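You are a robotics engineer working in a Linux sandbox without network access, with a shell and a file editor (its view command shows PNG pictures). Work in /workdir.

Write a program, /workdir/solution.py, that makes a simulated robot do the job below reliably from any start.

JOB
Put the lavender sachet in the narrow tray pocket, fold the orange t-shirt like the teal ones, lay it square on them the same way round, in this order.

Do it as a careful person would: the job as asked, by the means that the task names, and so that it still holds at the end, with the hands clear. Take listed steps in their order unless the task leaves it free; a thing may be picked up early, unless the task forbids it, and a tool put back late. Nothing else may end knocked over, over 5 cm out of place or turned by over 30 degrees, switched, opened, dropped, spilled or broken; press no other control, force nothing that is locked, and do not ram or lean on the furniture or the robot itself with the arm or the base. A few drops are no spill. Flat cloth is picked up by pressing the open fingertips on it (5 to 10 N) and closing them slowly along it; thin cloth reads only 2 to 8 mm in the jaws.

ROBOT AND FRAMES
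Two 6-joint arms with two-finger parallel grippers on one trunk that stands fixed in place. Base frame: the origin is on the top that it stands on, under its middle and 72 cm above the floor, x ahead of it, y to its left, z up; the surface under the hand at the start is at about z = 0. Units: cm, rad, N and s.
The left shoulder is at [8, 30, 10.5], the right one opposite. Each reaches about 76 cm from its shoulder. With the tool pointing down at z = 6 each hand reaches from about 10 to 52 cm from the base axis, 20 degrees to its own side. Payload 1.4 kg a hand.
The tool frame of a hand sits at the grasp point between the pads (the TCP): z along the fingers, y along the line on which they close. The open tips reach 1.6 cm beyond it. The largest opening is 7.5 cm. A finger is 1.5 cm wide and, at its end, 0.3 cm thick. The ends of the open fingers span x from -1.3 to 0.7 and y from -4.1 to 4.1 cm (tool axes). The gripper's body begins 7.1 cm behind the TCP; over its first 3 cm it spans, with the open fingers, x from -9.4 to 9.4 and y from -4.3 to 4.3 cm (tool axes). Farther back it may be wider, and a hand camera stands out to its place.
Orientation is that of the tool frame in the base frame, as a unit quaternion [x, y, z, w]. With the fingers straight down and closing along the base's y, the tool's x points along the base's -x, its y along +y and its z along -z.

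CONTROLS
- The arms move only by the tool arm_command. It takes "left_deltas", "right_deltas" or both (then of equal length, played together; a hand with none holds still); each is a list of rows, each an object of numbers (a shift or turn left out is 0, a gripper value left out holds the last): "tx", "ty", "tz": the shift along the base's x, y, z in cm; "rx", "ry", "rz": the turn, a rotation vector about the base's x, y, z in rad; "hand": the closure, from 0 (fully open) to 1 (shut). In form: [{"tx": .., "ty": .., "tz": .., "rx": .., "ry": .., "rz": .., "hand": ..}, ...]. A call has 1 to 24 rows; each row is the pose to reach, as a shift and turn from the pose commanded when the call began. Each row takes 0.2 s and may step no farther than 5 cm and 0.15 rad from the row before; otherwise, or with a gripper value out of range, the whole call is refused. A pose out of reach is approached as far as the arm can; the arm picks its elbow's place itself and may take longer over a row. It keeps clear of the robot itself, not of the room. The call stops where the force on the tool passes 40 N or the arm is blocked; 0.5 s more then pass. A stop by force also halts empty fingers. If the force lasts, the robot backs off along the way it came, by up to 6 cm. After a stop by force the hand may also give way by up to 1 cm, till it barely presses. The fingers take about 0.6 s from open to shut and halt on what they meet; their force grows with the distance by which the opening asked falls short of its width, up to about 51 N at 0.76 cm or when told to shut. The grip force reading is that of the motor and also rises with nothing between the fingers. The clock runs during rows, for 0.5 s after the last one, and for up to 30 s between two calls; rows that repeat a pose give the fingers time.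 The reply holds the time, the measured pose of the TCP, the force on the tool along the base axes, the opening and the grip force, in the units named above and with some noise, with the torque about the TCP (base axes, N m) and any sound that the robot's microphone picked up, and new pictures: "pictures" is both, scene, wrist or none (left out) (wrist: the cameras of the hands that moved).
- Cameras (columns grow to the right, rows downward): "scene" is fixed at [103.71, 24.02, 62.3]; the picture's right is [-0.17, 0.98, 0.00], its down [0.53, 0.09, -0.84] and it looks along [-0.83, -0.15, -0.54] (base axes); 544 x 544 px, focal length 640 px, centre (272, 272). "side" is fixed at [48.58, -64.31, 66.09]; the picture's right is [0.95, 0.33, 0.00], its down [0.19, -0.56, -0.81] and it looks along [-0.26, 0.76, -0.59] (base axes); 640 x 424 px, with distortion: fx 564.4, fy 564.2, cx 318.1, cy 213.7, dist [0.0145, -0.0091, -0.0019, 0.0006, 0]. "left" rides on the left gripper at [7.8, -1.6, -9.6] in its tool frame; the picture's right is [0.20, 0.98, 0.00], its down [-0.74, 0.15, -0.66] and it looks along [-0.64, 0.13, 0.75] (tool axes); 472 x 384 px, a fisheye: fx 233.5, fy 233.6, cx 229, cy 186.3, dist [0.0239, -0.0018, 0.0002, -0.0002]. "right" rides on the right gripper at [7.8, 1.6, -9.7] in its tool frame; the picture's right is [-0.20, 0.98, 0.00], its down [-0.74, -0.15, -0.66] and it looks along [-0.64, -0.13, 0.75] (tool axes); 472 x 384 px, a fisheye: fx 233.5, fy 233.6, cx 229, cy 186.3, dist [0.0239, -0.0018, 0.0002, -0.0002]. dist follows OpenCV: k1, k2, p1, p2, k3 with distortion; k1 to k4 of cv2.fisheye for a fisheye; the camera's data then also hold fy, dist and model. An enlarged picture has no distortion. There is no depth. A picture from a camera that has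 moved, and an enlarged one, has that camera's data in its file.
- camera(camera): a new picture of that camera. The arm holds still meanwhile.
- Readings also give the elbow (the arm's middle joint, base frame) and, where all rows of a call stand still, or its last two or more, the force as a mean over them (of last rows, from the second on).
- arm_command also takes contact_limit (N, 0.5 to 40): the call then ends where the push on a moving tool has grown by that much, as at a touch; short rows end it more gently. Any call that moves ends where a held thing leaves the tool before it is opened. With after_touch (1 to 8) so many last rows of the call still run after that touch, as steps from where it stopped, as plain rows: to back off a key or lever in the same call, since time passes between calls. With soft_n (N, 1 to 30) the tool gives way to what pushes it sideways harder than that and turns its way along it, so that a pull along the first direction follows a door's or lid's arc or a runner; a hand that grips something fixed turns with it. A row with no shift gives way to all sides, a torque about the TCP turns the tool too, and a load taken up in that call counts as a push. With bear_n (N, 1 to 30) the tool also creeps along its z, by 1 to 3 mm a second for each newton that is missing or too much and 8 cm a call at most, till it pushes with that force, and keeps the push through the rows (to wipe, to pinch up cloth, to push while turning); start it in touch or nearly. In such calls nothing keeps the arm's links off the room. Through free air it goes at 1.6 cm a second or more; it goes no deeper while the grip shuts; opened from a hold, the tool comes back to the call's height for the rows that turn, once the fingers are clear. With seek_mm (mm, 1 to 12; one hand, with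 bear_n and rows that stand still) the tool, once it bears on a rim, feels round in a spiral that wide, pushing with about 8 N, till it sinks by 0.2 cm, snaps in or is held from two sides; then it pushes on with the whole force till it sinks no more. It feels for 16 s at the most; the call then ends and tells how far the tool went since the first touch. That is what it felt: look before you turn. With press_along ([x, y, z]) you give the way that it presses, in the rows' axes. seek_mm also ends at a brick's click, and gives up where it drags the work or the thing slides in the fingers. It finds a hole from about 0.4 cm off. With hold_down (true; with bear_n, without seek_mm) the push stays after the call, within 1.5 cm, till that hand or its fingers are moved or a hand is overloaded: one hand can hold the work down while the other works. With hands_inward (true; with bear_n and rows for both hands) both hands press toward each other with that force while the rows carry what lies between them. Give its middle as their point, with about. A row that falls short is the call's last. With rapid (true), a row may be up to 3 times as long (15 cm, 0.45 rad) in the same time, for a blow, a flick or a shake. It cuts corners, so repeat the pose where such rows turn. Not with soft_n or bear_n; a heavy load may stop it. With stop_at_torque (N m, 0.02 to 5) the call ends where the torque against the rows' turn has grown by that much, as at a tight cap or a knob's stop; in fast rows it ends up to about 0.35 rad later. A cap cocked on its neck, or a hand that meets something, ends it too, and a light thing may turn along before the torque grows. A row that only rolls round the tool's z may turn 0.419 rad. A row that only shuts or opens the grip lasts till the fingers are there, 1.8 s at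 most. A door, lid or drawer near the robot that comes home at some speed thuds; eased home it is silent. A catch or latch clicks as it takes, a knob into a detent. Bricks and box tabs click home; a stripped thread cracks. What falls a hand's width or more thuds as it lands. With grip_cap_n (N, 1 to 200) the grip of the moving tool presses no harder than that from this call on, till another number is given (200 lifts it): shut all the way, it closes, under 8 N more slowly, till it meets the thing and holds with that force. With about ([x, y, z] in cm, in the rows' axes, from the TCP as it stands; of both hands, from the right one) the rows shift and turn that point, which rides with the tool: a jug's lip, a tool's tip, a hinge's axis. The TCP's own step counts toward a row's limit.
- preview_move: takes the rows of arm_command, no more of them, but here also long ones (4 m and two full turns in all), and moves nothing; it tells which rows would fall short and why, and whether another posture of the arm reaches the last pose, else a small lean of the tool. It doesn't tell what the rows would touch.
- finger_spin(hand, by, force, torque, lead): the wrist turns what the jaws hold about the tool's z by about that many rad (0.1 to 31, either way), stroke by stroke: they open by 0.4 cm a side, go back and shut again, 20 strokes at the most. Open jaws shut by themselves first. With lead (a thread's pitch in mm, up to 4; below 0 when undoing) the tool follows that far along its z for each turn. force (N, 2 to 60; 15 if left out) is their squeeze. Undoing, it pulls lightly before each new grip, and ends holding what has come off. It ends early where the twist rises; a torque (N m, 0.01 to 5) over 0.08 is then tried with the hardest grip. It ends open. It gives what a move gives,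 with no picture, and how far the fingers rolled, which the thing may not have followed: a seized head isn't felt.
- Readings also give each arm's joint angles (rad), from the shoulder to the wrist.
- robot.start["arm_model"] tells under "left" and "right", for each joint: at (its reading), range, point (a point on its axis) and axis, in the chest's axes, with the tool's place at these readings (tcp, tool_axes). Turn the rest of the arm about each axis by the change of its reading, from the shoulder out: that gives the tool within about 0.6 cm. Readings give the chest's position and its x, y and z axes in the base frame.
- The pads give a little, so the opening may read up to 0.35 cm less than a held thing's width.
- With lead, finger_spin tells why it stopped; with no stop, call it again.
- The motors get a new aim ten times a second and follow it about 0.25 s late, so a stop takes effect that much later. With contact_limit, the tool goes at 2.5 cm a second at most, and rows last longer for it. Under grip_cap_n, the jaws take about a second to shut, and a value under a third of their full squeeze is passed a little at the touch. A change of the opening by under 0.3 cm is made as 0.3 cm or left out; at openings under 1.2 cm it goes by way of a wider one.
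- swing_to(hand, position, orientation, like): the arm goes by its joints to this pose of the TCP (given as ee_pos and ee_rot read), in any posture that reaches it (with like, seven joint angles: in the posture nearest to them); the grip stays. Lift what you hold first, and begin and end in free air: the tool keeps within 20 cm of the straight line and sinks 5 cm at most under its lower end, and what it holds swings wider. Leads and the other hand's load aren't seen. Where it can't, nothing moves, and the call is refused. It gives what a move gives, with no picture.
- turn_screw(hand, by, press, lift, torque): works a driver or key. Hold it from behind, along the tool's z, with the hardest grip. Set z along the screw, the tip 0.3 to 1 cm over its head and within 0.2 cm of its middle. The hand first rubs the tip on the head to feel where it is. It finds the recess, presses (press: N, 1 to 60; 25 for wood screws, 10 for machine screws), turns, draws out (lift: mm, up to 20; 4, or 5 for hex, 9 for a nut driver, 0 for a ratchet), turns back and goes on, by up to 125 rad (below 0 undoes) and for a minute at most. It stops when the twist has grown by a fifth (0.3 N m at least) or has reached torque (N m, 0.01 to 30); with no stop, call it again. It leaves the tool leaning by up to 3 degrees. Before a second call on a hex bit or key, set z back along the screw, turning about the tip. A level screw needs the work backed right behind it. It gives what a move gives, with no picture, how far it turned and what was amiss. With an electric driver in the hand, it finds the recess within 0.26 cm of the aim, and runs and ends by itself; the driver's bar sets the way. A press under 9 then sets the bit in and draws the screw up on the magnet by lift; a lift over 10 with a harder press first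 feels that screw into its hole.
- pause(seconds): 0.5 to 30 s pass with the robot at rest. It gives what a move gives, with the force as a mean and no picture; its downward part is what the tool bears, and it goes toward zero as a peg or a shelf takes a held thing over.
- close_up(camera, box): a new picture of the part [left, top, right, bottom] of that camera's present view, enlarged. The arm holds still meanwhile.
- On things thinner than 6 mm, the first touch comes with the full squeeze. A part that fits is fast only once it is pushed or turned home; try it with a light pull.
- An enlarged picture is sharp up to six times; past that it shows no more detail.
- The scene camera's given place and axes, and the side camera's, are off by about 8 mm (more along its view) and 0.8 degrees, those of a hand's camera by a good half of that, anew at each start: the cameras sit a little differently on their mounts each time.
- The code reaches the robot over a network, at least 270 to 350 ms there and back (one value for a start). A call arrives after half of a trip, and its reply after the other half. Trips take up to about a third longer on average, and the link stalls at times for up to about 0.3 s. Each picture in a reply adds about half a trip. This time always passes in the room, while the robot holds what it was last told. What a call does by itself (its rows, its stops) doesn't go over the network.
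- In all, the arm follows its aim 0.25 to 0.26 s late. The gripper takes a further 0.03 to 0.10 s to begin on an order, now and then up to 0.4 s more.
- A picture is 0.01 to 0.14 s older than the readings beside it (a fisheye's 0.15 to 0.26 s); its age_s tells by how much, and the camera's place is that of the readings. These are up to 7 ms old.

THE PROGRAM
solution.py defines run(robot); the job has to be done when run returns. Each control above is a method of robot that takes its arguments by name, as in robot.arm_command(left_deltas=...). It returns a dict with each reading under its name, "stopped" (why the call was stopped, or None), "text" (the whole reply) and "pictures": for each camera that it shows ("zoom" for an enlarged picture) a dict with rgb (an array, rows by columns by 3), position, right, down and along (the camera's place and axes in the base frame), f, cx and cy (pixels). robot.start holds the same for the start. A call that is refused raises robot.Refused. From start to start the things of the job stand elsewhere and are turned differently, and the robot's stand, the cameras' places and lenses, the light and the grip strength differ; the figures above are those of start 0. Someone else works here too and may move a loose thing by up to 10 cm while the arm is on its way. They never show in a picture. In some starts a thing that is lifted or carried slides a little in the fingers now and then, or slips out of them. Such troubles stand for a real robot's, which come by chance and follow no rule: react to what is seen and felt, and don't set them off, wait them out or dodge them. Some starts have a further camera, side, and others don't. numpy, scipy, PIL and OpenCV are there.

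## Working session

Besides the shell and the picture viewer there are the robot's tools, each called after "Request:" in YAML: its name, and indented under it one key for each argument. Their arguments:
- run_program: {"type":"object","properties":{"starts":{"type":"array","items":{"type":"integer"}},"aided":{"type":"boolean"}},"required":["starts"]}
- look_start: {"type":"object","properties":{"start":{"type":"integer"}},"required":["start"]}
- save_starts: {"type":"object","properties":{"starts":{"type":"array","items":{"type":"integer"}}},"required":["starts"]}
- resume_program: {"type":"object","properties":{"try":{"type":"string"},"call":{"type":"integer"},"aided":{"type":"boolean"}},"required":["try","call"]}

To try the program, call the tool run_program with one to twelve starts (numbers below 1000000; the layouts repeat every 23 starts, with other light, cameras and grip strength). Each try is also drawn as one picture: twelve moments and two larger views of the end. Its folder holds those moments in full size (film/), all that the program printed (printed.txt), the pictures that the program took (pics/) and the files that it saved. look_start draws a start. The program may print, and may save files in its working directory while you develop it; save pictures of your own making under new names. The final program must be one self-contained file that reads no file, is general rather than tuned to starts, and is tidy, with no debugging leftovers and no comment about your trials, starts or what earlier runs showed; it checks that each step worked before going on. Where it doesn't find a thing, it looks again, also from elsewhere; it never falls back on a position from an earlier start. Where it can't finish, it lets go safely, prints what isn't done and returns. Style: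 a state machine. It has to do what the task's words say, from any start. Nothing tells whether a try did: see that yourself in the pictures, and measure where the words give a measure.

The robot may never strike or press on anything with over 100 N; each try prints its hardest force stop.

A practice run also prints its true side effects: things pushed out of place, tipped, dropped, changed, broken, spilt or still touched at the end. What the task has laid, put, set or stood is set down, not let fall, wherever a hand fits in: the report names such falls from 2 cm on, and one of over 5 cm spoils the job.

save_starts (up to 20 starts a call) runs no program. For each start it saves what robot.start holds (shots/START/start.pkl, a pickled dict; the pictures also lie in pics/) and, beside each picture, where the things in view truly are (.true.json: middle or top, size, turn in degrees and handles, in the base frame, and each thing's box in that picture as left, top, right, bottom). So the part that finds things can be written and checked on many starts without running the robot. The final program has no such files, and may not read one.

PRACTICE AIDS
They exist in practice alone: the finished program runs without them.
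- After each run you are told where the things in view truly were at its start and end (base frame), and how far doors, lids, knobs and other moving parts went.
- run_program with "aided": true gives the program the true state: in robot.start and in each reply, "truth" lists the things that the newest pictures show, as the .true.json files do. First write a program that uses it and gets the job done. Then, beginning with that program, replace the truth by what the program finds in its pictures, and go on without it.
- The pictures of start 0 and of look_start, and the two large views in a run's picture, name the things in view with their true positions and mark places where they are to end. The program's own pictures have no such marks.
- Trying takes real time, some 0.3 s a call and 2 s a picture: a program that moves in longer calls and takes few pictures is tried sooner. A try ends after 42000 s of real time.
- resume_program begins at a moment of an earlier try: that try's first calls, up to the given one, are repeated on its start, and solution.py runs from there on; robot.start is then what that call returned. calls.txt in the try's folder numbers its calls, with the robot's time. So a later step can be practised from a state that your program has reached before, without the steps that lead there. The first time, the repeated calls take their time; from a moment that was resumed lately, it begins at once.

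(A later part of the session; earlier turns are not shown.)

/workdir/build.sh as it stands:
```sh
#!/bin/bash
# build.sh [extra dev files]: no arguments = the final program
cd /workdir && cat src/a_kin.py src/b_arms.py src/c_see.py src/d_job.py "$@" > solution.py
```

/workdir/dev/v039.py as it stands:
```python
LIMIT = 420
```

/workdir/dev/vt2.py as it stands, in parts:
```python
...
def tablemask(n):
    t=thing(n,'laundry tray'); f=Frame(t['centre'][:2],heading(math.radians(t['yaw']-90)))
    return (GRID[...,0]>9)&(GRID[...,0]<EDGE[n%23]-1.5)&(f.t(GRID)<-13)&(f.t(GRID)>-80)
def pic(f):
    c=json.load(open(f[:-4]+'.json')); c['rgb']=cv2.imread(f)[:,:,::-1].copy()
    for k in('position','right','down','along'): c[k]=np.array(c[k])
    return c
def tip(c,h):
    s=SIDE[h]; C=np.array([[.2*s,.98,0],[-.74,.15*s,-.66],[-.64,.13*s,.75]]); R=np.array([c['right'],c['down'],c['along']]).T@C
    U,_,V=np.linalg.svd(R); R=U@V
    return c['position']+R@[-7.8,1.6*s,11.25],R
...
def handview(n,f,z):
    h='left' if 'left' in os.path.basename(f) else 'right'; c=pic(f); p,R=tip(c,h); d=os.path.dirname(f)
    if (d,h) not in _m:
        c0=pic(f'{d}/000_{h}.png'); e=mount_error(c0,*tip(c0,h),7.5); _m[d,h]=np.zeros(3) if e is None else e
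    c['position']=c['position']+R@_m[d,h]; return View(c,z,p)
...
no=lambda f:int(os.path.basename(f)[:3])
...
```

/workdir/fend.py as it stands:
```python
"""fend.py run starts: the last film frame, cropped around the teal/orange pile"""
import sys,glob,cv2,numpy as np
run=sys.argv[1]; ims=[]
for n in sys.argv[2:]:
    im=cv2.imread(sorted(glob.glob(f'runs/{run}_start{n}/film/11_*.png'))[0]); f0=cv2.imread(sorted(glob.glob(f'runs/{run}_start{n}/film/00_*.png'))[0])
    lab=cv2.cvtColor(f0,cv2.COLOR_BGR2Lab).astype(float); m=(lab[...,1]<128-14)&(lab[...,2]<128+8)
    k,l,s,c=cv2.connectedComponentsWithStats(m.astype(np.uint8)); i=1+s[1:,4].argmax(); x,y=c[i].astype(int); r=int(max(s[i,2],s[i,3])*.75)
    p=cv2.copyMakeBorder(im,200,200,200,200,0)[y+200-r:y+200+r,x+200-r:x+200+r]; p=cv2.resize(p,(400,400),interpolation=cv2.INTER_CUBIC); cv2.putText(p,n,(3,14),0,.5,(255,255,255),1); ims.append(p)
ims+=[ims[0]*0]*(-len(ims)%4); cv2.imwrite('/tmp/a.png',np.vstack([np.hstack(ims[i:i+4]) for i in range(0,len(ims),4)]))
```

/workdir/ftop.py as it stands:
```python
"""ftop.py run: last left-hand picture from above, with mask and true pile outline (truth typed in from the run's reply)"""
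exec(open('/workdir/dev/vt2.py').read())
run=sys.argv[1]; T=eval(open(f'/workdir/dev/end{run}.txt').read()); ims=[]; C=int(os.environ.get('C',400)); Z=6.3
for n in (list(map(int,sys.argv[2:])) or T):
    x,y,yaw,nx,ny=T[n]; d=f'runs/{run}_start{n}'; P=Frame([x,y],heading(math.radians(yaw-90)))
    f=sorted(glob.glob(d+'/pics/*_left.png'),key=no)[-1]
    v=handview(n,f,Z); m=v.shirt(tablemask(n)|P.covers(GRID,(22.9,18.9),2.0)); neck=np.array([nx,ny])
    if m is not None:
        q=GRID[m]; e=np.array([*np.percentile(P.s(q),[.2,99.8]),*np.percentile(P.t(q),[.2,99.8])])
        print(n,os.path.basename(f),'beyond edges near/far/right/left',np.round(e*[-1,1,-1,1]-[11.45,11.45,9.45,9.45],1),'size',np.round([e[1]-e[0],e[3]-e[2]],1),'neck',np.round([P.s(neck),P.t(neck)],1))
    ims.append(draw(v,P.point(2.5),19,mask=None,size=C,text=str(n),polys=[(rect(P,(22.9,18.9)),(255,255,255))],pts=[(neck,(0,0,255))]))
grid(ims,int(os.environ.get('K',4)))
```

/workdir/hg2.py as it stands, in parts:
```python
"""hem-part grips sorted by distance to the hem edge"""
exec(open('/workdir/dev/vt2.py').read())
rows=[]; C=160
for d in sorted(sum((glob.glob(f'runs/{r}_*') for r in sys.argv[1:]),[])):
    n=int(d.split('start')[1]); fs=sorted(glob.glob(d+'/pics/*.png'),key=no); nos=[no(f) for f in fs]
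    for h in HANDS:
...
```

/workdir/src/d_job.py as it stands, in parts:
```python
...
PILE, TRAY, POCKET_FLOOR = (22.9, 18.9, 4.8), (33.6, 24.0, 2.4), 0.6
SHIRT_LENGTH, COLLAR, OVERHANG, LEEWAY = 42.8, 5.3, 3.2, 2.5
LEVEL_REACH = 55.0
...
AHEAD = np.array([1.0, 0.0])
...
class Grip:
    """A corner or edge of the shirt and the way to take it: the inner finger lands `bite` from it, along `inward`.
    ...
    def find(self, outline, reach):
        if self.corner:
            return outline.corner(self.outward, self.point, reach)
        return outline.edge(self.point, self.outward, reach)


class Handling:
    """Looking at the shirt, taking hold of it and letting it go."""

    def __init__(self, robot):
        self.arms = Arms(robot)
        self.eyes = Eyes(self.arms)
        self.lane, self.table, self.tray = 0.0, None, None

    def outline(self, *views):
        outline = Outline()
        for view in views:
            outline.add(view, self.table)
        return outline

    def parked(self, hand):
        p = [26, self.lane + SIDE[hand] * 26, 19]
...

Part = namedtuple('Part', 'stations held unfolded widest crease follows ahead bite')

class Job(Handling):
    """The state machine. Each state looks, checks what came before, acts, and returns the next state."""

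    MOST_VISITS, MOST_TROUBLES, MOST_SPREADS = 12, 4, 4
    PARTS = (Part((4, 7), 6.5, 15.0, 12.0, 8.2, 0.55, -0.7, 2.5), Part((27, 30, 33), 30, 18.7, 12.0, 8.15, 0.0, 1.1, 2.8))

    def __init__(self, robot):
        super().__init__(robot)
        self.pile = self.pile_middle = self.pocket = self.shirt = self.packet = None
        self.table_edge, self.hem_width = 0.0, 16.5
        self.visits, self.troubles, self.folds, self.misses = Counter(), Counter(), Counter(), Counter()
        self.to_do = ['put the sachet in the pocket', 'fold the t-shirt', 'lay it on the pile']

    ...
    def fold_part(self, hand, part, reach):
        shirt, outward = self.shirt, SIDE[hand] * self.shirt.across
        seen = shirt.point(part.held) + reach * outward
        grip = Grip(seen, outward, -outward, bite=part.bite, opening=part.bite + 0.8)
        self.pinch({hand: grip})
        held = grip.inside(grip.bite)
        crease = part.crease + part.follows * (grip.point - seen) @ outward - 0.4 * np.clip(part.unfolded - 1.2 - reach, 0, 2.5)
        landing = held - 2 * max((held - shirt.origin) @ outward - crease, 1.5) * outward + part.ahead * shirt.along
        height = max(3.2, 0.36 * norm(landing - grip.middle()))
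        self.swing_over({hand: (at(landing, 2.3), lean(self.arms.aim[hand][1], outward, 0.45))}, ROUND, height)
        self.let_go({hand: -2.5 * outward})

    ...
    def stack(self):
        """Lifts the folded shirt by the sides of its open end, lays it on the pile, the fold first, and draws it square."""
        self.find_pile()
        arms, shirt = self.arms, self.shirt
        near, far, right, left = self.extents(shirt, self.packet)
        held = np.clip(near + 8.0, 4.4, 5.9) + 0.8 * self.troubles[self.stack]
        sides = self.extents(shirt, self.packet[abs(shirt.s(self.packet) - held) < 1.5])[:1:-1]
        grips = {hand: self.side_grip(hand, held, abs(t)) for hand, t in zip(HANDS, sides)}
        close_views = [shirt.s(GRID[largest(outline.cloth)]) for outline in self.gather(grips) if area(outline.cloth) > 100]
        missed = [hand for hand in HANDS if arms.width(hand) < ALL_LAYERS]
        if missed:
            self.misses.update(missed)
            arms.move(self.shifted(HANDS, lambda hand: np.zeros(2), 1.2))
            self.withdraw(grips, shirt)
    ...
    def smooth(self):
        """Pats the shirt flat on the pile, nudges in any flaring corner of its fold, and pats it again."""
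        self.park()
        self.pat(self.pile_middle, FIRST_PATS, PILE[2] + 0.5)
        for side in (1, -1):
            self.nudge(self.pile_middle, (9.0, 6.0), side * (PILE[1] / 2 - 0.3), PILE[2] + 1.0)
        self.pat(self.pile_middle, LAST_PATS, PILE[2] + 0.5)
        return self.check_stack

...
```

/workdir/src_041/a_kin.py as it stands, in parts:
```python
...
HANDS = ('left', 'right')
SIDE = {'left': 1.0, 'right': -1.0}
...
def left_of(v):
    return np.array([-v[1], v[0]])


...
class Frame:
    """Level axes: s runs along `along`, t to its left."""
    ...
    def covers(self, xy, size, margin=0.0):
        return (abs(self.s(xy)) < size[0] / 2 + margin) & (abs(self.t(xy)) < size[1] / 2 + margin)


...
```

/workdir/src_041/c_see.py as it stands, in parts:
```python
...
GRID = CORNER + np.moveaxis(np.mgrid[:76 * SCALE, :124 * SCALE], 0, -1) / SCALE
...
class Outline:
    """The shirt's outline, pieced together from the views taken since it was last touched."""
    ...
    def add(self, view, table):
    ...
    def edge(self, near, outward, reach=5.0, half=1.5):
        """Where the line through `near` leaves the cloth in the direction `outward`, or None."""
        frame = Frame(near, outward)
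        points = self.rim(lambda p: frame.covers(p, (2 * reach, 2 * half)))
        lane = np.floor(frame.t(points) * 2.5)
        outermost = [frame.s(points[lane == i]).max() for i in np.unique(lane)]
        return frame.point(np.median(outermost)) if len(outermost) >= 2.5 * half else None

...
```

View /tmp/a.png

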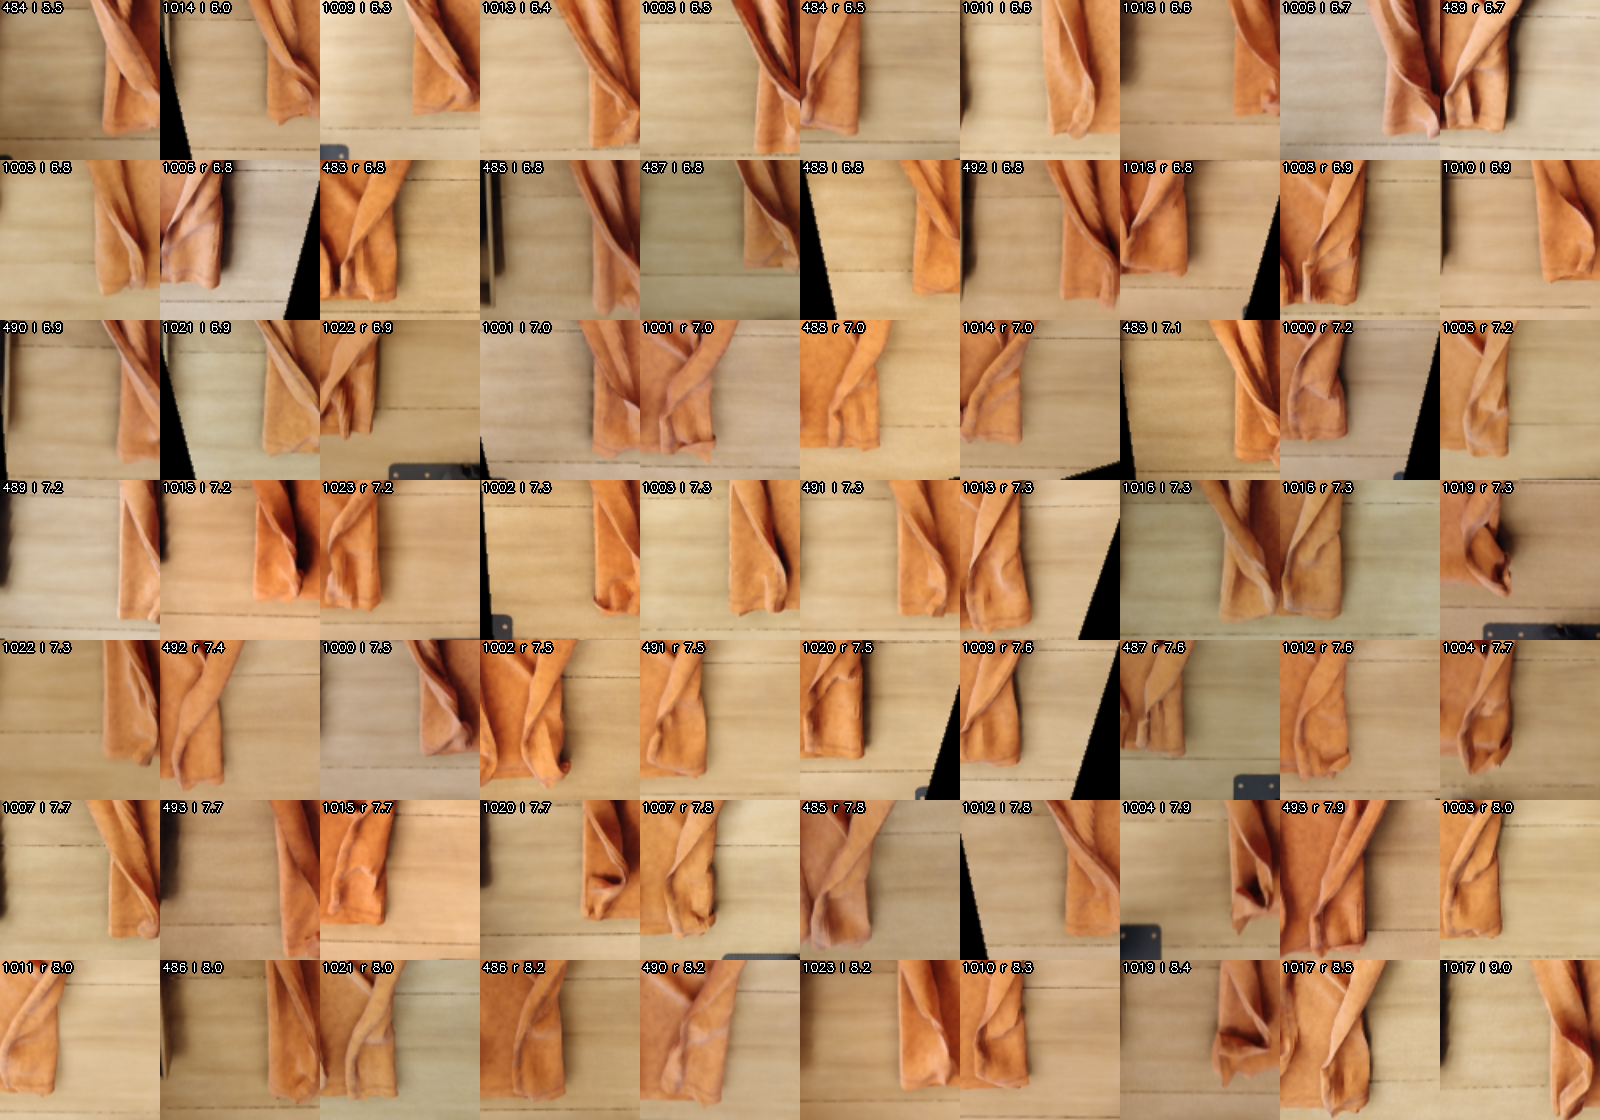

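```bash
cd /workdir && python - <<'E'
p='src/d_job.py'; s=open(p).read()
def rep(a,b):
    global s
    assert s.count(a)==1,a
    s=s.replace(a,b)
rep('''        return outline.edge(self.point, self.outward, reach)


class Handling:''','''        return outline.edge(self.point, self.outward, reach)


class HemGrip(Grip):
    """A grip on a side of the shirt that stays near enough to the hem for the hem's corner to turn over with it."""

    FROM_HEM = 6.2

    def find(self, outline, reach):
        side = super().find(outline, reach)
        if side is None:
            return None
        strip = Frame(side + 3.5 * self.inward, left_of(self.outward) * np.sign(left_of(self.outward) @ AHEAD))
        hem = strip.s(GRID[outline.cloth & strip.covers(GRID, (24, 2))]).min(initial=0.0)
        return side + np.clip(hem + self.FROM_HEM, -1.5, 1.0) * strip.along


class Handling:''')
rep("Part = namedtuple('Part', 'stations held unfolded widest crease follows ahead bite')","Part = namedtuple('Part', 'grip stations held unfolded widest crease follows ahead bite')")
rep("PARTS = (Part((4, 7), 6.5, 15.0, 12.0, 8.2, 0.55, -0.7, 2.5), Part((27, 30, 33), 30, 18.7, 12.0, 8.15, 0.0, 1.1, 2.8))",
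    "PARTS = (Part(HemGrip, (4, 7), 5.7, 15.0, 12.0, 8.2, 0.55, -0.7, 2.5), Part(Grip, (27, 30, 33), 30, 18.7, 12.0, 8.15, 0.0, 1.1, 2.8))")
rep("grip = Grip(seen, outward, -outward, bite=part.bite","grip = part.grip(seen, outward, -outward, bite=part.bite")
rep("42.8, 5.3, 3.2, 2.5","42.8, 5.3, 3.0, 2.5")
rep("held = np.clip(near + 8.0, 4.4, 5.9)","held = np.clip(near + 7.7, 3.8, 5.9)")
rep("(PILE[1] / 2 - 0.3)","(PILE[1] / 2 - 0.5)")
open(p,'w').write(s)
E
awk 'length>140' src/*.py; cat > hg3.py <<'E'
exec(open('/workdir/dev/vt2.py').read()); exec(open('/workdir/src/d_job.py').read())
out=[]
for d in sorted(sum((glob.glob(f'runs/{r}_*') for r in sys.argv[1:]),[])):
    n=int(d.split('start')[1]); fs=sorted(glob.glob(d+'/pics/*.png'),key=no); nos=[no(f) for f in fs]
    for h in HANDS:
        for f in fs:
            if f.endswith(h+'.png') and nos.count(no(f))==1 and no(f)>45:
                p,R=tip(pic(f),h)
                if p[0]<30 and 3.5<p[2]<7:
                    v=handview(n,f,.2); o=Outline(); o.add(v,tablemask(n)); outw=np.array([0.,SIDE[h]])
                    g=HemGrip(p[:2]+.85*outw,outw,-outw,bite=2.5,opening=3.3); q=g.find(o,5); out.append(f"{n}{h[0]}{None if q is None else np.round(q-g.point,1)}"); break
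print(*out)
E
OMP_NUM_THREADS=1 python hg3.py 039 041; ./build.sh dev/trace.py dev/v039.py; time OMP_NUM_THREADS=1 python dev/mock2.py 2>&1 | tail -40 | cut -c1-200; ./build.sh
```

```text
1000l[-1.2  0.1] 1000r[-1.3  0.4] 1001l[-1.  -0.8] 1001r[-0.9 -0.1] 1002l[-1.2  0.1] 1002r[-1.5  0. ] 1003l[-1.   0.1] 1003r[-1.5  0.3] 1004l[-1.5 -0.8] 1004r[-1.5  0.4] 1005l[-0.6  0.1] 1005r[-1.1 -0.3] 1006l[-0.5  0.7] 1006r[-0.6 -0.2] 1007l[-1.5 -0.3] 1007r[-1.5 -0.1] 1008l[-0.5 -0.6] 1008r[-0.7  1.3] 1009l[-0.1  0.2] 1009r[-1.5  0.3] 1010l[-0.5  0. ] 1010r[-1.5  0.4] 1011l[-0.6 -0.2] 1011r[-1.3 -0.3] 1012l[-1.5  0.8] 1012r[-1.5 -0.5] 1013l[-0.2 -0.2] 1013r[-1.5 -0.3] 1014l[-0.2 -0.8] 1014r[-0.4  0.3] 1015l[-1.  -0.5] 1015r[-1.5  1.3] 1016l[-1.1  0.7] 1016r[-1.3 -0.2] 1017l[-1.5  1.9] 1017r[-1.5  0. ] 1018l[-0.6 -0.7] 1018r[-0.9  0.2] 1019l[-1.5  0.1] 1019r[-1.  -0.4] 1020l[-1.5 -0.2] 1020r[-1.4  0.8] 1021l[-0.6  0.5] 1021r[-1.5 -0.6] 1022l[-1.3 -0.4] 1022r[-0.8  0.6] 1023l[-1.5  0.3] 1023r[-1.1  0.4]
0 sim 270 cpu 18 piled {} Done.
1 sim 270 cpu 18 piled {} Done.
2 sim 273 cpu 20 piled {} Done.
3 sim 273 cpu 21 piled {} Done.
4 sim 275 cpu 20 piled {} Done.
5 sim 270 cpu 21 piled {} Done.
6 sim 275 cpu 21 piled {} Done.
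7 sim 273 cpu 20 piled {} Done.
8 sim 273 cpu 21 piled {} Done.
9 sim 273 cpu 21 piled {} Done.
10 sim 271 cpu 22 piled {} Done.
11 sim 270 cpu 21 piled {} Done.
12 sim 272 cpu 22 piled {} Done.
13 sim 275 cpu 22 piled {} Done.
14 sim 271 cpu 23 piled {} Done.
15 sim 278 cpu 23 piled {} Done.
16 sim 271 cpu 19 piled {} Done.
17 sim 274 cpu 21 piled {} Done.
18 sim 270 cpu 19 piled {} Done.
19 sim 273 cpu 18 piled {} Done.
20 sim 273 cpu 18 piled {} Done.
21 sim 279 cpu 18 piled {} Done.
22 sim 270 cpu 15 piled {} Done.
real	4m0.475s
user	6m8.873s
sys	0m29.262s
```

```bash
cd /workdir && ./build.sh && cp -r src src_042 && cp solution.py final_042.py && python -c "import ast;ast.parse(open('solution.py').read())" && md5sum solution.py && grep -c "dev trace" solution.py
```

```text
ab59b776a5270f0e647349ca804eca94  solution.py
0
```

Request:
run_program:
  starts: [1035,1036,1037,1039,1040,1042,1044,1048,1049,1050,1055,1056]

```text
start 1035: the program ran to its end; ended at 310 s after 101 calls; force stops 0; side effects: none; picture: runs/042_start1035/film.png
truly, at the start (base frame, cm): lavender sachet middle [51.0, 12.0, 1.1], turned 100.0 degrees; narrow tray pocket top [47.3, 30.2, 0.6], turned 91.0 degrees; orange t-shirt middle [28.8, -18.3, 3.2], its own corners (two of the hem, then the upper outer ends) [[36.7, -18.8, 0.1], [29.4, -18.7, 0.1], [25.1, -7.9, 0.1], [33.3, -26.6, 0.1]], the middle of its top edge [20.7, -15.1, 0.5], 21% lying open; folded teal t-shirt middle [30.9, 29.8, 3.7], turned 91.0 degrees; laundry tray middle [34.1, 30.0, 1.2], turned 91.0 degrees; folded teal t-shirt middle [30.6, 30.1, 1.6], turned 90.0 degrees
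truly, at the end (base frame, cm): lavender sachet middle [46.8, 30.4, 1.7], turned 90.0 degrees; narrow tray pocket top [47.3, 30.2, 0.6], turned 91.0 degrees; orange t-shirt middle [31.9, 29.7, 6.1], its own corners (two of the hem, then the upper outer ends) [[24.7, 27.3, 5.5], [26.7, 29.2, 6.3], [34.8, 31.8, 6.5], [28.4, 21.2, 4.9]], the middle of its top edge [22.0, 29.5, 4.9], 27% lying open; folded teal t-shirt middle [30.9, 29.8, 3.7], turned 91.0 degrees; folded teal t-shirt middle [30.6, 30.1, 1.6], turned 90.0 degrees; laundry tray middle [34.1, 30.0, 1.2], turned 91.0 degrees
Done.

start 1036: the program ran to its end; ended at 317 s after 103 calls; force stops 0; side effects: none; picture: runs/042_start1036/film.png
truly, at the start (base frame, cm): lavender sachet middle [50.2, 17.1, 1.1], turned 96.0 degrees; narrow tray pocket top [44.6, 34.4, 0.6], turned 84.0 degrees; orange t-shirt middle [34.2, -14.9, 3.2], its own corners (two of the hem, then the upper outer ends) [[42.0, -13.5, 0.1], [34.9, -15.1, 0.1], [28.2, -5.6, 0.1], [40.5, -21.9, 0.1]], the middle of its top edge [25.6, -13.6, 0.5], 21% lying open; laundry tray middle [31.4, 35.8, 1.2], turned 84.0 degrees; folded teal t-shirt middle [28.3, 35.9, 3.7], turned 84.0 degrees; folded teal t-shirt middle [28.2, 36.8, 1.6], turned 83.0 degrees
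truly, at the end (base frame, cm): lavender sachet middle [45.1, 34.3, 1.7], turned 84.0 degrees; narrow tray pocket top [44.6, 34.4, 0.6], turned 84.0 degrees; orange t-shirt middle [28.6, 35.3, 6.0], its own corners (two of the hem, then the upper outer ends) [[20.5, 33.9, 6.1], [21.1, 35.9, 5.8], [28.0, 38.4, 6.2], [27.3, 27.4, 4.9]], the middle of its top edge [16.9, 35.9, 4.9], 26% lying open; folded teal t-shirt middle [28.3, 35.9, 3.7], turned 84.0 degrees; folded teal t-shirt middle [28.2, 36.8, 1.6], turned 83.0 degrees; laundry tray middle [31.4, 35.8, 1.2], turned 84.0 degrees
Done.

start 1037: the program ran to its end; ended at 303 s after 102 calls; force stops 0; side effects: none; picture: runs/042_start1037/film.png
truly, at the start (base frame, cm): lavender sachet middle [51.3, 0.7, 1.1], turned 85.0 degrees; narrow tray pocket top [47.5, 21.4, 0.6], turned 92.0 degrees; orange t-shirt middle [36.3, -31.3, 3.2], its own corners (two of the hem, then the upper outer ends) [[44.1, -29.8, 0.1], [37.0, -31.5, 0.1], [30.1, -22.1, 0.1], [42.8, -38.2, 0.1]], the middle of its top edge [27.7, -30.1, 0.5], 20% lying open; folded teal t-shirt middle [31.2, 20.6, 3.7], turned 92.0 degrees; laundry tray middle [34.3, 20.9, 1.2], turned 92.0 degrees; folded teal t-shirt middle [30.7, 20.9, 1.6], turned 91.0 degrees
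truly, at the end (base frame, cm): lavender sachet middle [47.2, 21.2, 1.7], turned 89.0 degrees; narrow tray pocket top [47.5, 21.4, 0.6], turned 92.0 degrees; orange t-shirt middle [32.0, 20.8, 6.0], its own corners (two of the hem, then the upper outer ends) [[24.6, 16.6, 5.5], [25.9, 21.7, 5.6], [30.1, 18.7, 5.2], [28.8, 14.2, 6.0]], the middle of its top edge [19.7, 21.4, 4.9], 29% lying open; folded teal t-shirt middle [31.2, 20.6, 3.7], turned 92.0 degrees; folded teal t-shirt middle [30.7, 20.9, 1.6], turned 91.0 degrees; laundry tray middle [34.3, 20.9, 1.2], turned 92.0 degrees
Done.

start 1039: the program ran to its end; ended at 299 s after 102 calls; force stops 0; side effects: none; picture: runs/042_start1039/film.png
truly, at the start (base frame, cm): lavender sachet middle [48.6, 10.5, 1.1], turned 80.0 degrees; narrow tray pocket top [46.8, 30.7, 0.6], turned 91.0 degrees; orange t-shirt middle [31.5, -18.8, 3.2], its own corners (two of the hem, then the upper outer ends) [[38.9, -21.7, 0.1], [32.0, -19.4, 0.1], [31.2, -7.8, 0.1], [33.3, -28.1, 0.1]], the middle of its top edge [24.9, -13.2, 0.5], 21% lying open; folded teal t-shirt middle [30.5, 30.1, 3.7], turned 92.0 degrees; laundry tray middle [33.6, 30.4, 1.2], turned 91.0 degrees; folded teal t-shirt middle [30.0, 30.4, 1.6], turned 91.0 degrees; green tart box left back ear middle [44.2, -33.0, -16.3], turned to 0.0 degrees (shut 90.0, open 0.0); green tart box left side middle [44.2, -20.8, -16.3], turned to 0.0 degrees (shut 90.0, open 0.0); breakfast tray middle [28.5, 23.0, -15.4], turned 180.0 degrees; green tart box left lid wing middle [43.2, -45.1, -16.3], turned to 0.0 degrees (shut 90.0, open 0.0); green tart box left front ear middle [44.2, -8.6, -16.3], turned to -0.0 degrees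 (shut 90.0, open 0.0); bulb guard middle [35.7, -33.3, -32.5], turned 90.0 degrees
truly, at the end (base frame, cm): lavender sachet middle [46.7, 30.6, 1.7], turned 92.0 degrees; narrow tray pocket top [46.8, 30.7, 0.6], turned 91.0 degrees; orange t-shirt middle [31.1, 30.2, 5.9], its own corners (two of the hem, then the upper outer ends) [[23.7, 26.6, 5.6], [24.5, 30.7, 5.4], [29.3, 33.1, 5.6], [28.0, 20.2, 5.4]], the middle of its top edge [19.7, 28.9, 4.9], 28% lying open; folded teal t-shirt middle [30.4, 30.1, 3.7], turned 92.0 degrees; folded teal t-shirt middle [30.0, 30.4, 1.6], turned 91.0 degrees; laundry tray middle [33.6, 30.4, 1.2], turned 91.0 degrees; breakfast tray middle [28.5, 23.0, -15.4], turned 180.0 degrees; green tart box left back ear middle [44.2, -33.0, -16.3], turned to 0.0 degrees (shut 90.0, open 0.0); green tart box left side middle [44.2, -20.8, -16.3], turned to 0.0 degrees (shut 90.0, open 0.0); green tart box left lid wing middle [43.2, -45.1, -16.3], turned to 0.0 degrees (shut 90.0, open 0.0)
truly, parts that move: green tart box left back ear turns from 90 (shut) to 0 (open) degrees: 0 at the start, 0 to 0 on the way, 0 at the end; green tart box left side turns from 90 (shut) to 0 (open) degrees: 0 at the start, 0 to 0 on the way, 0 at the end; green tart box left lid wing turns from 90 (shut) to 0 (open) degrees: 0 at the start, 0 to 0 on the way, 0 at the end; green tart box left front ear turns from 90 (shut) to 0 (open) degrees: -0 at the start, -0 to -0 on the way, -0 at the end
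Done.

start 1040: the program ran to its end; ended at 328 s after 115 calls; force stops 0; side effects: none; picture: runs/042_start1040/film.png
truly, at the start (base frame, cm): lavender sachet middle [53.4, 8.0, 1.1], turned 92.0 degrees; narrow tray pocket top [49.7, 25.5, 0.6], turned 87.0 degrees; orange t-shirt middle [36.6, -24.0, 3.2], its own corners (two of the hem, then the upper outer ends) [[44.5, -24.0, 0.1], [37.2, -24.4, 0.1], [32.1, -13.9, 0.1], [41.7, -32.0, 0.1]], the middle of its top edge [28.3, -21.3, 0.5], 21% lying open; folded teal t-shirt middle [33.4, 26.1, 3.7], turned 88.0 degrees; laundry tray middle [36.5, 26.2, 1.2], turned 87.0 degrees; folded teal t-shirt middle [33.2, 26.7, 1.6], turned 87.0 degrees
truly, at the end (base frame, cm): lavender sachet middle [49.4, 25.7, 1.7], turned 87.0 degrees; narrow tray pocket top [49.7, 25.5, 0.6], turned 87.0 degrees; orange t-shirt middle [34.8, 26.3, 6.0], its own corners (two of the hem, then the upper outer ends) [[26.1, 22.8, 5.4], [27.4, 27.7, 5.6], [36.7, 27.8, 6.3], [32.6, 18.1, 4.9]], the middle of its top edge [23.0, 25.6, 4.9], 26% lying open; folded teal t-shirt middle [33.4, 26.1, 3.7], turned 88.0 degrees; folded teal t-shirt middle [33.2, 26.7, 1.6], turned 87.0 degrees; laundry tray middle [36.5, 26.2, 1.2], turned 87.0 degrees
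Done.

start 1042: the program ran to its end; ended at 325 s after 111 calls; force stops 0; side effects: none; picture: runs/042_start1042/film.png
truly, at the start (base frame, cm): lavender sachet middle [48.4, 1.8, 1.1], turned 126.0 degrees; narrow tray pocket top [47.5, 20.7, 0.6], turned 89.0 degrees; orange t-shirt middle [31.1, -24.9, 3.2], its own corners (two of the hem, then the upper outer ends) [[38.8, -22.9, 0.1], [31.8, -25.1, 0.1], [24.3, -16.2, 0.1], [38.0, -31.3, 0.1]], the middle of its top edge [22.4, -24.3, 0.5], 20% lying open; folded teal t-shirt middle [31.2, 20.8, 3.7], turned 89.0 degrees; laundry tray middle [34.3, 20.9, 1.2], turned 89.0 degrees; folded teal t-shirt middle [30.9, 21.3, 1.6], turned 88.0 degrees
truly, at the end (base frame, cm): lavender sachet middle [47.5, 21.3, 1.7], turned 88.0 degrees; narrow tray pocket top [47.5, 20.7, 0.6], turned 89.0 degrees; orange t-shirt middle [32.7, 20.2, 6.1], its own corners (two of the hem, then the upper outer ends) [[27.2, 16.6, 6.8], [25.1, 22.0, 5.1], [31.1, 25.3, 5.9], [34.0, 12.3, 5.1]], the middle of its top edge [21.0, 18.4, 4.9], 27% lying open; folded teal t-shirt middle [31.1, 20.8, 3.7], turned 89.0 degrees; folded teal t-shirt middle [30.9, 21.3, 1.6], turned 88.0 degrees; laundry tray middle [34.3, 20.9, 1.2], turned 89.0 degrees
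stow_sachet: stopped in row 7 (left hand): the held thing left the tool; the commanded pose is now the measured one
Done.

start 1044: the program ran to its end; ended at 305 s after 101 calls; force stops 0; side effects: none; picture: runs/042_start1044/film.png
truly, at the start (base frame, cm): lavender sachet middle [50.7, 0.3, 1.1], turned 107.0 degrees; narrow tray pocket top [47.2, 19.0, 0.6], turned 90.0 degrees; orange t-shirt middle [28.9, -26.2, 3.2], its own corners (two of the hem, then the upper outer ends) [[36.6, -27.9, 0.1], [29.4, -26.7, 0.1], [26.8, -15.4, 0.1], [32.1, -35.1, 0.1]], the middle of its top edge [21.4, -21.8, 0.5], 21% lying open; folded teal t-shirt middle [30.9, 18.8, 3.7], turned 90.0 degrees; laundry tray middle [34.0, 19.0, 1.2], turned 90.0 degrees; folded teal t-shirt middle [30.6, 19.2, 1.6], turned 89.0 degrees
truly, at the end (base frame, cm): lavender sachet middle [46.8, 18.6, 1.7], turned 84.0 degrees; narrow tray pocket top [47.2, 19.0, 0.6], turned 90.0 degrees; orange t-shirt middle [31.8, 18.8, 6.0], its own corners (two of the hem, then the upper outer ends) [[23.8, 15.1, 5.5], [26.8, 18.3, 6.2], [27.1, 24.5, 6.3], [30.2, 10.3, 4.9]], the middle of its top edge [21.1, 19.2, 4.9], 27% lying open; folded teal t-shirt middle [30.8, 18.8, 3.7], turned 90.0 degrees; folded teal t-shirt middle [30.6, 19.2, 1.6], turned 89.0 degrees; laundry tray middle [33.9, 19.0, 1.2], turned 90.0 degrees
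Done.

start 1048: the program ran to its end; ended at 304 s after 101 calls; force stops 0; side effects: none; picture: runs/042_start1048/film.png
truly, at the start (base frame, cm): lavender sachet middle [45.9, 20.6, 1.1], turned 111.0 degrees; narrow tray pocket top [42.3, 39.0, 0.6], turned 90.0 degrees; orange t-shirt middle [35.0, -5.0, 3.2], its own corners (two of the hem, then the upper outer ends) [[42.7, -2.9, 0.1], [35.7, -5.2, 0.1], [28.2, 3.7, 0.1], [41.9, -11.4, 0.1]], the middle of its top edge [26.3, -4.4, 0.5], 20% lying open; laundry tray middle [29.0, 39.0, 1.2], turned 90.0 degrees; folded teal t-shirt middle [25.9, 38.8, 3.7], turned 90.0 degrees; folded teal t-shirt middle [25.6, 39.2, 1.6], turned 89.0 degrees
truly, at the end (base frame, cm): lavender sachet middle [42.2, 39.2, 1.7], turned 89.0 degrees; narrow tray pocket top [42.2, 39.0, 0.6], turned 90.0 degrees; orange t-shirt middle [27.0, 38.3, 5.9], its own corners (two of the hem, then the upper outer ends) [[19.3, 36.3, 5.7], [21.5, 38.8, 6.1], [30.2, 43.8, 7.0], [22.9, 33.6, 6.0]], the middle of its top edge [14.7, 38.3, 4.9], 28% lying open; folded teal t-shirt middle [25.9, 38.8, 3.7], turned 90.0 degrees; folded teal t-shirt middle [25.6, 39.2, 1.6], turned 89.0 degrees; laundry tray middle [29.0, 39.0, 1.2], turned 90.0 degrees
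Done.

start 1049: the program ran to its end; ended at 300 s after 101 calls; force stops 0; side effects: none; picture: runs/042_start1049/film.png
truly, at the start (base frame, cm): lavender sachet middle [48.5, 13.9, 1.1], turned 78.0 degrees; narrow tray pocket top [45.1, 35.9, 0.6], turned 91.0 degrees; orange t-shirt middle [34.5, -16.4, 3.2], its own corners (two of the hem, then the upper outer ends) [[42.2, -18.3, 0.1], [35.1, -17.0, 0.1], [32.7, -5.5, 0.1], [37.5, -25.4, 0.1]], the middle of its top edge [27.2, -11.8, 0.5], 21% lying open; laundry tray middle [31.9, 35.7, 1.2], turned 91.0 degrees; folded teal t-shirt middle [28.7, 35.4, 3.7], turned 91.0 degrees; folded teal t-shirt middle [28.4, 35.7, 1.6], turned 90.0 degrees; bulb guard middle [35.7, -28.3, -32.5], turned 90.0 degrees
truly, at the end (base frame, cm): lavender sachet middle [45.0, 35.4, 1.7], turned 93.0 degrees; narrow tray pocket top [45.1, 35.9, 0.6], turned 91.0 degrees; orange t-shirt middle [30.0, 35.8, 6.0], its own corners (two of the hem, then the upper outer ends) [[21.7, 33.2, 5.6], [22.2, 35.3, 5.7], [27.9, 41.6, 6.1], [33.4, 28.6, 5.8]], the middle of its top edge [18.4, 35.2, 4.9], 26% lying open; folded teal t-shirt middle [28.7, 35.4, 3.7], turned 91.0 degrees; folded teal t-shirt middle [28.4, 35.7, 1.6], turned 90.0 degrees; laundry tray middle [31.9, 35.7, 1.2], turned 91.0 degrees
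Done.

start 1050: the program ran to its end; ended at 316 s after 106 calls; force stops 0; side effects: none; picture: runs/042_start1050/film.png
truly, at the start (base frame, cm): lavender sachet middle [45.1, 24.4, 1.1], turned 85.0 degrees; narrow tray pocket top [42.0, 44.9, 0.6], turned 89.0 degrees; orange t-shirt middle [35.1, -3.1, 3.2], its own corners (two of the hem, then the upper outer ends) [[42.8, -1.0, 0.1], [35.8, -3.3, 0.1], [28.3, 5.6, 0.1], [42.0, -9.5, 0.1]], the middle of its top edge [26.4, -2.5, 0.5], 21% lying open; laundry tray middle [28.8, 45.1, 1.2], turned 89.0 degrees; folded teal t-shirt middle [25.6, 44.9, 3.7], turned 90.0 degrees; folded teal t-shirt middle [25.4, 45.4, 1.6], turned 89.0 degrees; tap pin middle [33.7, 20.0, -30.8], turned 90.0 degrees
truly, at the end (base frame, cm): lavender sachet middle [41.6, 44.8, 1.7], turned -90.0 degrees; narrow tray pocket top [42.0, 44.9, 0.6], turned 89.0 degrees; orange t-shirt middle [26.2, 45.6, 6.0], its own corners (two of the hem, then the upper outer ends) [[17.6, 40.2, 5.6], [18.9, 48.6, 5.9], [25.7, 50.3, 5.7], [29.0, 34.8, 4.5]], the middle of its top edge [15.1, 47.4, 5.0], 27% lying open; folded teal t-shirt middle [25.6, 44.9, 3.7], turned 90.0 degrees; folded teal t-shirt middle [25.4, 45.4, 1.6], turned 89.0 degrees; laundry tray middle [28.8, 45.1, 1.2], turned 89.0 degrees
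Done.

start 1055: the program ran to its end; ended at 308 s after 113 calls; force stops 0; side effects: none; picture: runs/042_start1055/film.png
truly, at the start (base frame, cm): lavender sachet middle [50.1, 20.9, 1.1], turned 99.0 degrees; narrow tray pocket top [45.3, 39.5, 0.6], turned 87.0 degrees; orange t-shirt middle [35.1, -10.7, 3.2], its own corners (two of the hem, then the upper outer ends) [[42.9, -9.2, 0.1], [35.8, -10.9, 0.1], [29.0, -1.5, 0.1], [41.5, -17.6, 0.1]], the middle of its top edge [26.5, -9.5, 0.5], 21% lying open; laundry tray middle [32.1, 40.2, 1.2], turned 87.0 degrees; folded teal t-shirt middle [28.9, 40.2, 3.7], turned 88.0 degrees; folded teal t-shirt middle [28.7, 40.8, 1.6], turned 87.0 degrees; tap pin middle [38.7, 15.0, -30.8], turned 90.0 degrees
truly, at the end (base frame, cm): lavender sachet middle [45.8, 39.5, 1.7], turned -96.0 degrees; narrow tray pocket top [45.4, 39.5, 0.6], turned 87.0 degrees; orange t-shirt middle [29.6, 40.6, 6.0], its own corners (two of the hem, then the upper outer ends) [[20.9, 38.1, 5.5], [23.9, 41.4, 6.3], [27.5, 43.8, 5.8], [30.1, 35.3, 5.7]], the middle of its top edge [17.8, 40.3, 4.9], 28% lying open; folded teal t-shirt middle [29.0, 40.2, 3.7], turned 87.0 degrees; folded teal t-shirt middle [28.8, 40.8, 1.6], turned 86.0 degrees; laundry tray middle [32.2, 40.2, 1.2], turned 87.0 degrees
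Done.

start 1056: the program ran to its end; ended at 308 s after 109 calls; force stops 0; side effects: none; picture: runs/042_start1056/film.png
truly, at the start (base frame, cm): lavender sachet middle [48.2, -0.9, 1.1], turned 100.0 degrees; narrow tray pocket top [47.3, 19.0, 0.6], turned 90.0 degrees; orange t-shirt middle [29.0, -26.8, 3.2], its own corners (two of the hem, then the upper outer ends) [[36.7, -25.0, 0.1], [29.7, -27.0, 0.1], [22.4, -17.9, 0.1], [35.7, -33.4, 0.1]], the middle of its top edge [20.3, -25.9, 0.5], 21% lying open; folded teal t-shirt middle [30.9, 18.8, 3.7], turned 90.0 degrees; laundry tray middle [34.0, 19.0, 1.2], turned 90.0 degrees; folded teal t-shirt middle [30.6, 19.2, 1.6], turned 89.0 degrees
truly, at the end (base frame, cm): lavender sachet middle [47.1, 19.7, 1.7], turned 85.0 degrees; narrow tray pocket top [47.3, 19.0, 0.6], turned 90.0 degrees; orange t-shirt middle [32.9, 18.4, 6.0], its own corners (two of the hem, then the upper outer ends) [[23.9, 15.3, 5.6], [24.9, 18.5, 6.2], [32.2, 26.9, 6.0], [32.9, 15.6, 6.1]], the middle of its top edge [21.6, 17.5, 4.9], 28% lying open; folded teal t-shirt middle [30.9, 18.8, 3.7], turned 90.0 degrees; folded teal t-shirt middle [30.6, 19.2, 1.6], turned 89.0 degrees; laundry tray middle [34.0, 19.0, 1.2], turned 90.0 degrees
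Done.
```

```bash
cd /workdir && cat > dev/end042.txt <<'E'
{1035:(30.9,29.8,91,22.0,29.5),1036:(28.3,35.9,84,16.9,35.9),1037:(31.2,20.6,92,19.7,21.4),1039:(30.4,30.1,92,19.7,28.9),1040:(33.4,26.1,88,23.0,25.6),1042:(31.1,20.8,89,21.0,18.4),
1044:(30.8,18.8,90,21.1,19.2),1048:(25.9,38.8,90,14.7,38.3),1049:(28.7,35.4,91,18.4,35.2),1050:(25.6,44.9,90,15.1,47.4),1055:(29.0,40.2,87,17.8,40.3),1056:(30.9,18.8,90,21.6,17.5)}
E
OMP_NUM_THREADS=1 python ftop.py 042; cp /tmp/a.png /tmp/b.png; python fend.py 042 1035 1036 1037 1039 1040 1042 1044 1048 1049 1050 1055 1056
```

```text
1035 127_left.png beyond edges near/far/right/left [ 0.6 -0.8 -1.1  1.2] size [22.6 19. ] neck [-8.9 -0.1]
1036 126_left.png beyond edges near/far/right/left [ 0.  -1.8  0.4 -2.9] size [21.2 16.4] neck [-11.3  -1.2]
1037 127_left.png beyond edges near/far/right/left [-0.1  0.9  1.7 -0.2] size [23.6 20.4] neck [-11.5   1.2]
1039 128_left.png beyond edges near/far/right/left [ 0.4 -0.5 -1.3  0.3] size [22.8 17.9] neck [-10.7  -0.8]
1040 145_left.png beyond edges near/far/right/left [-1.   0.2 -1.6  0.5] size [22.1 17.8] neck [-10.4  -0.9]
1042 141_left.png beyond edges near/far/right/left [-0.1  0.   0.1 -0.3] size [22.8 18.6] neck [-10.1  -2.6]
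1044 127_left.png beyond edges near/far/right/left [-0.7  0.1 -1.1  0.3] size [22.4 18.2] neck [-9.7  0.4]
1048 126_left.png beyond edges near/far/right/left [ 0.8 -0.8  1.1 -0.7] size [23.  19.4] neck [-11.2  -0.5]
1049 126_left.png beyond edges near/far/right/left [-1.   0.  -0.2 -0.6] size [21.9 18.1] neck [-10.3  -0. ]
1050 131_left.png beyond edges near/far/right/left [-1.1  0.7  0.6  0.4] size [22.6 20. ] neck [-10.5   2.5]
1055 136_left.png beyond edges near/far/right/left [7.5 2.5 1.6 2.1] size [32.9 22.6] neck [-11.2  -0.5]
1056 132_left.png beyond edges near/far/right/left [-1.8 -3.   1.9 -3.5] size [18.2 17.4] neck [-9.3 -1.3]
```

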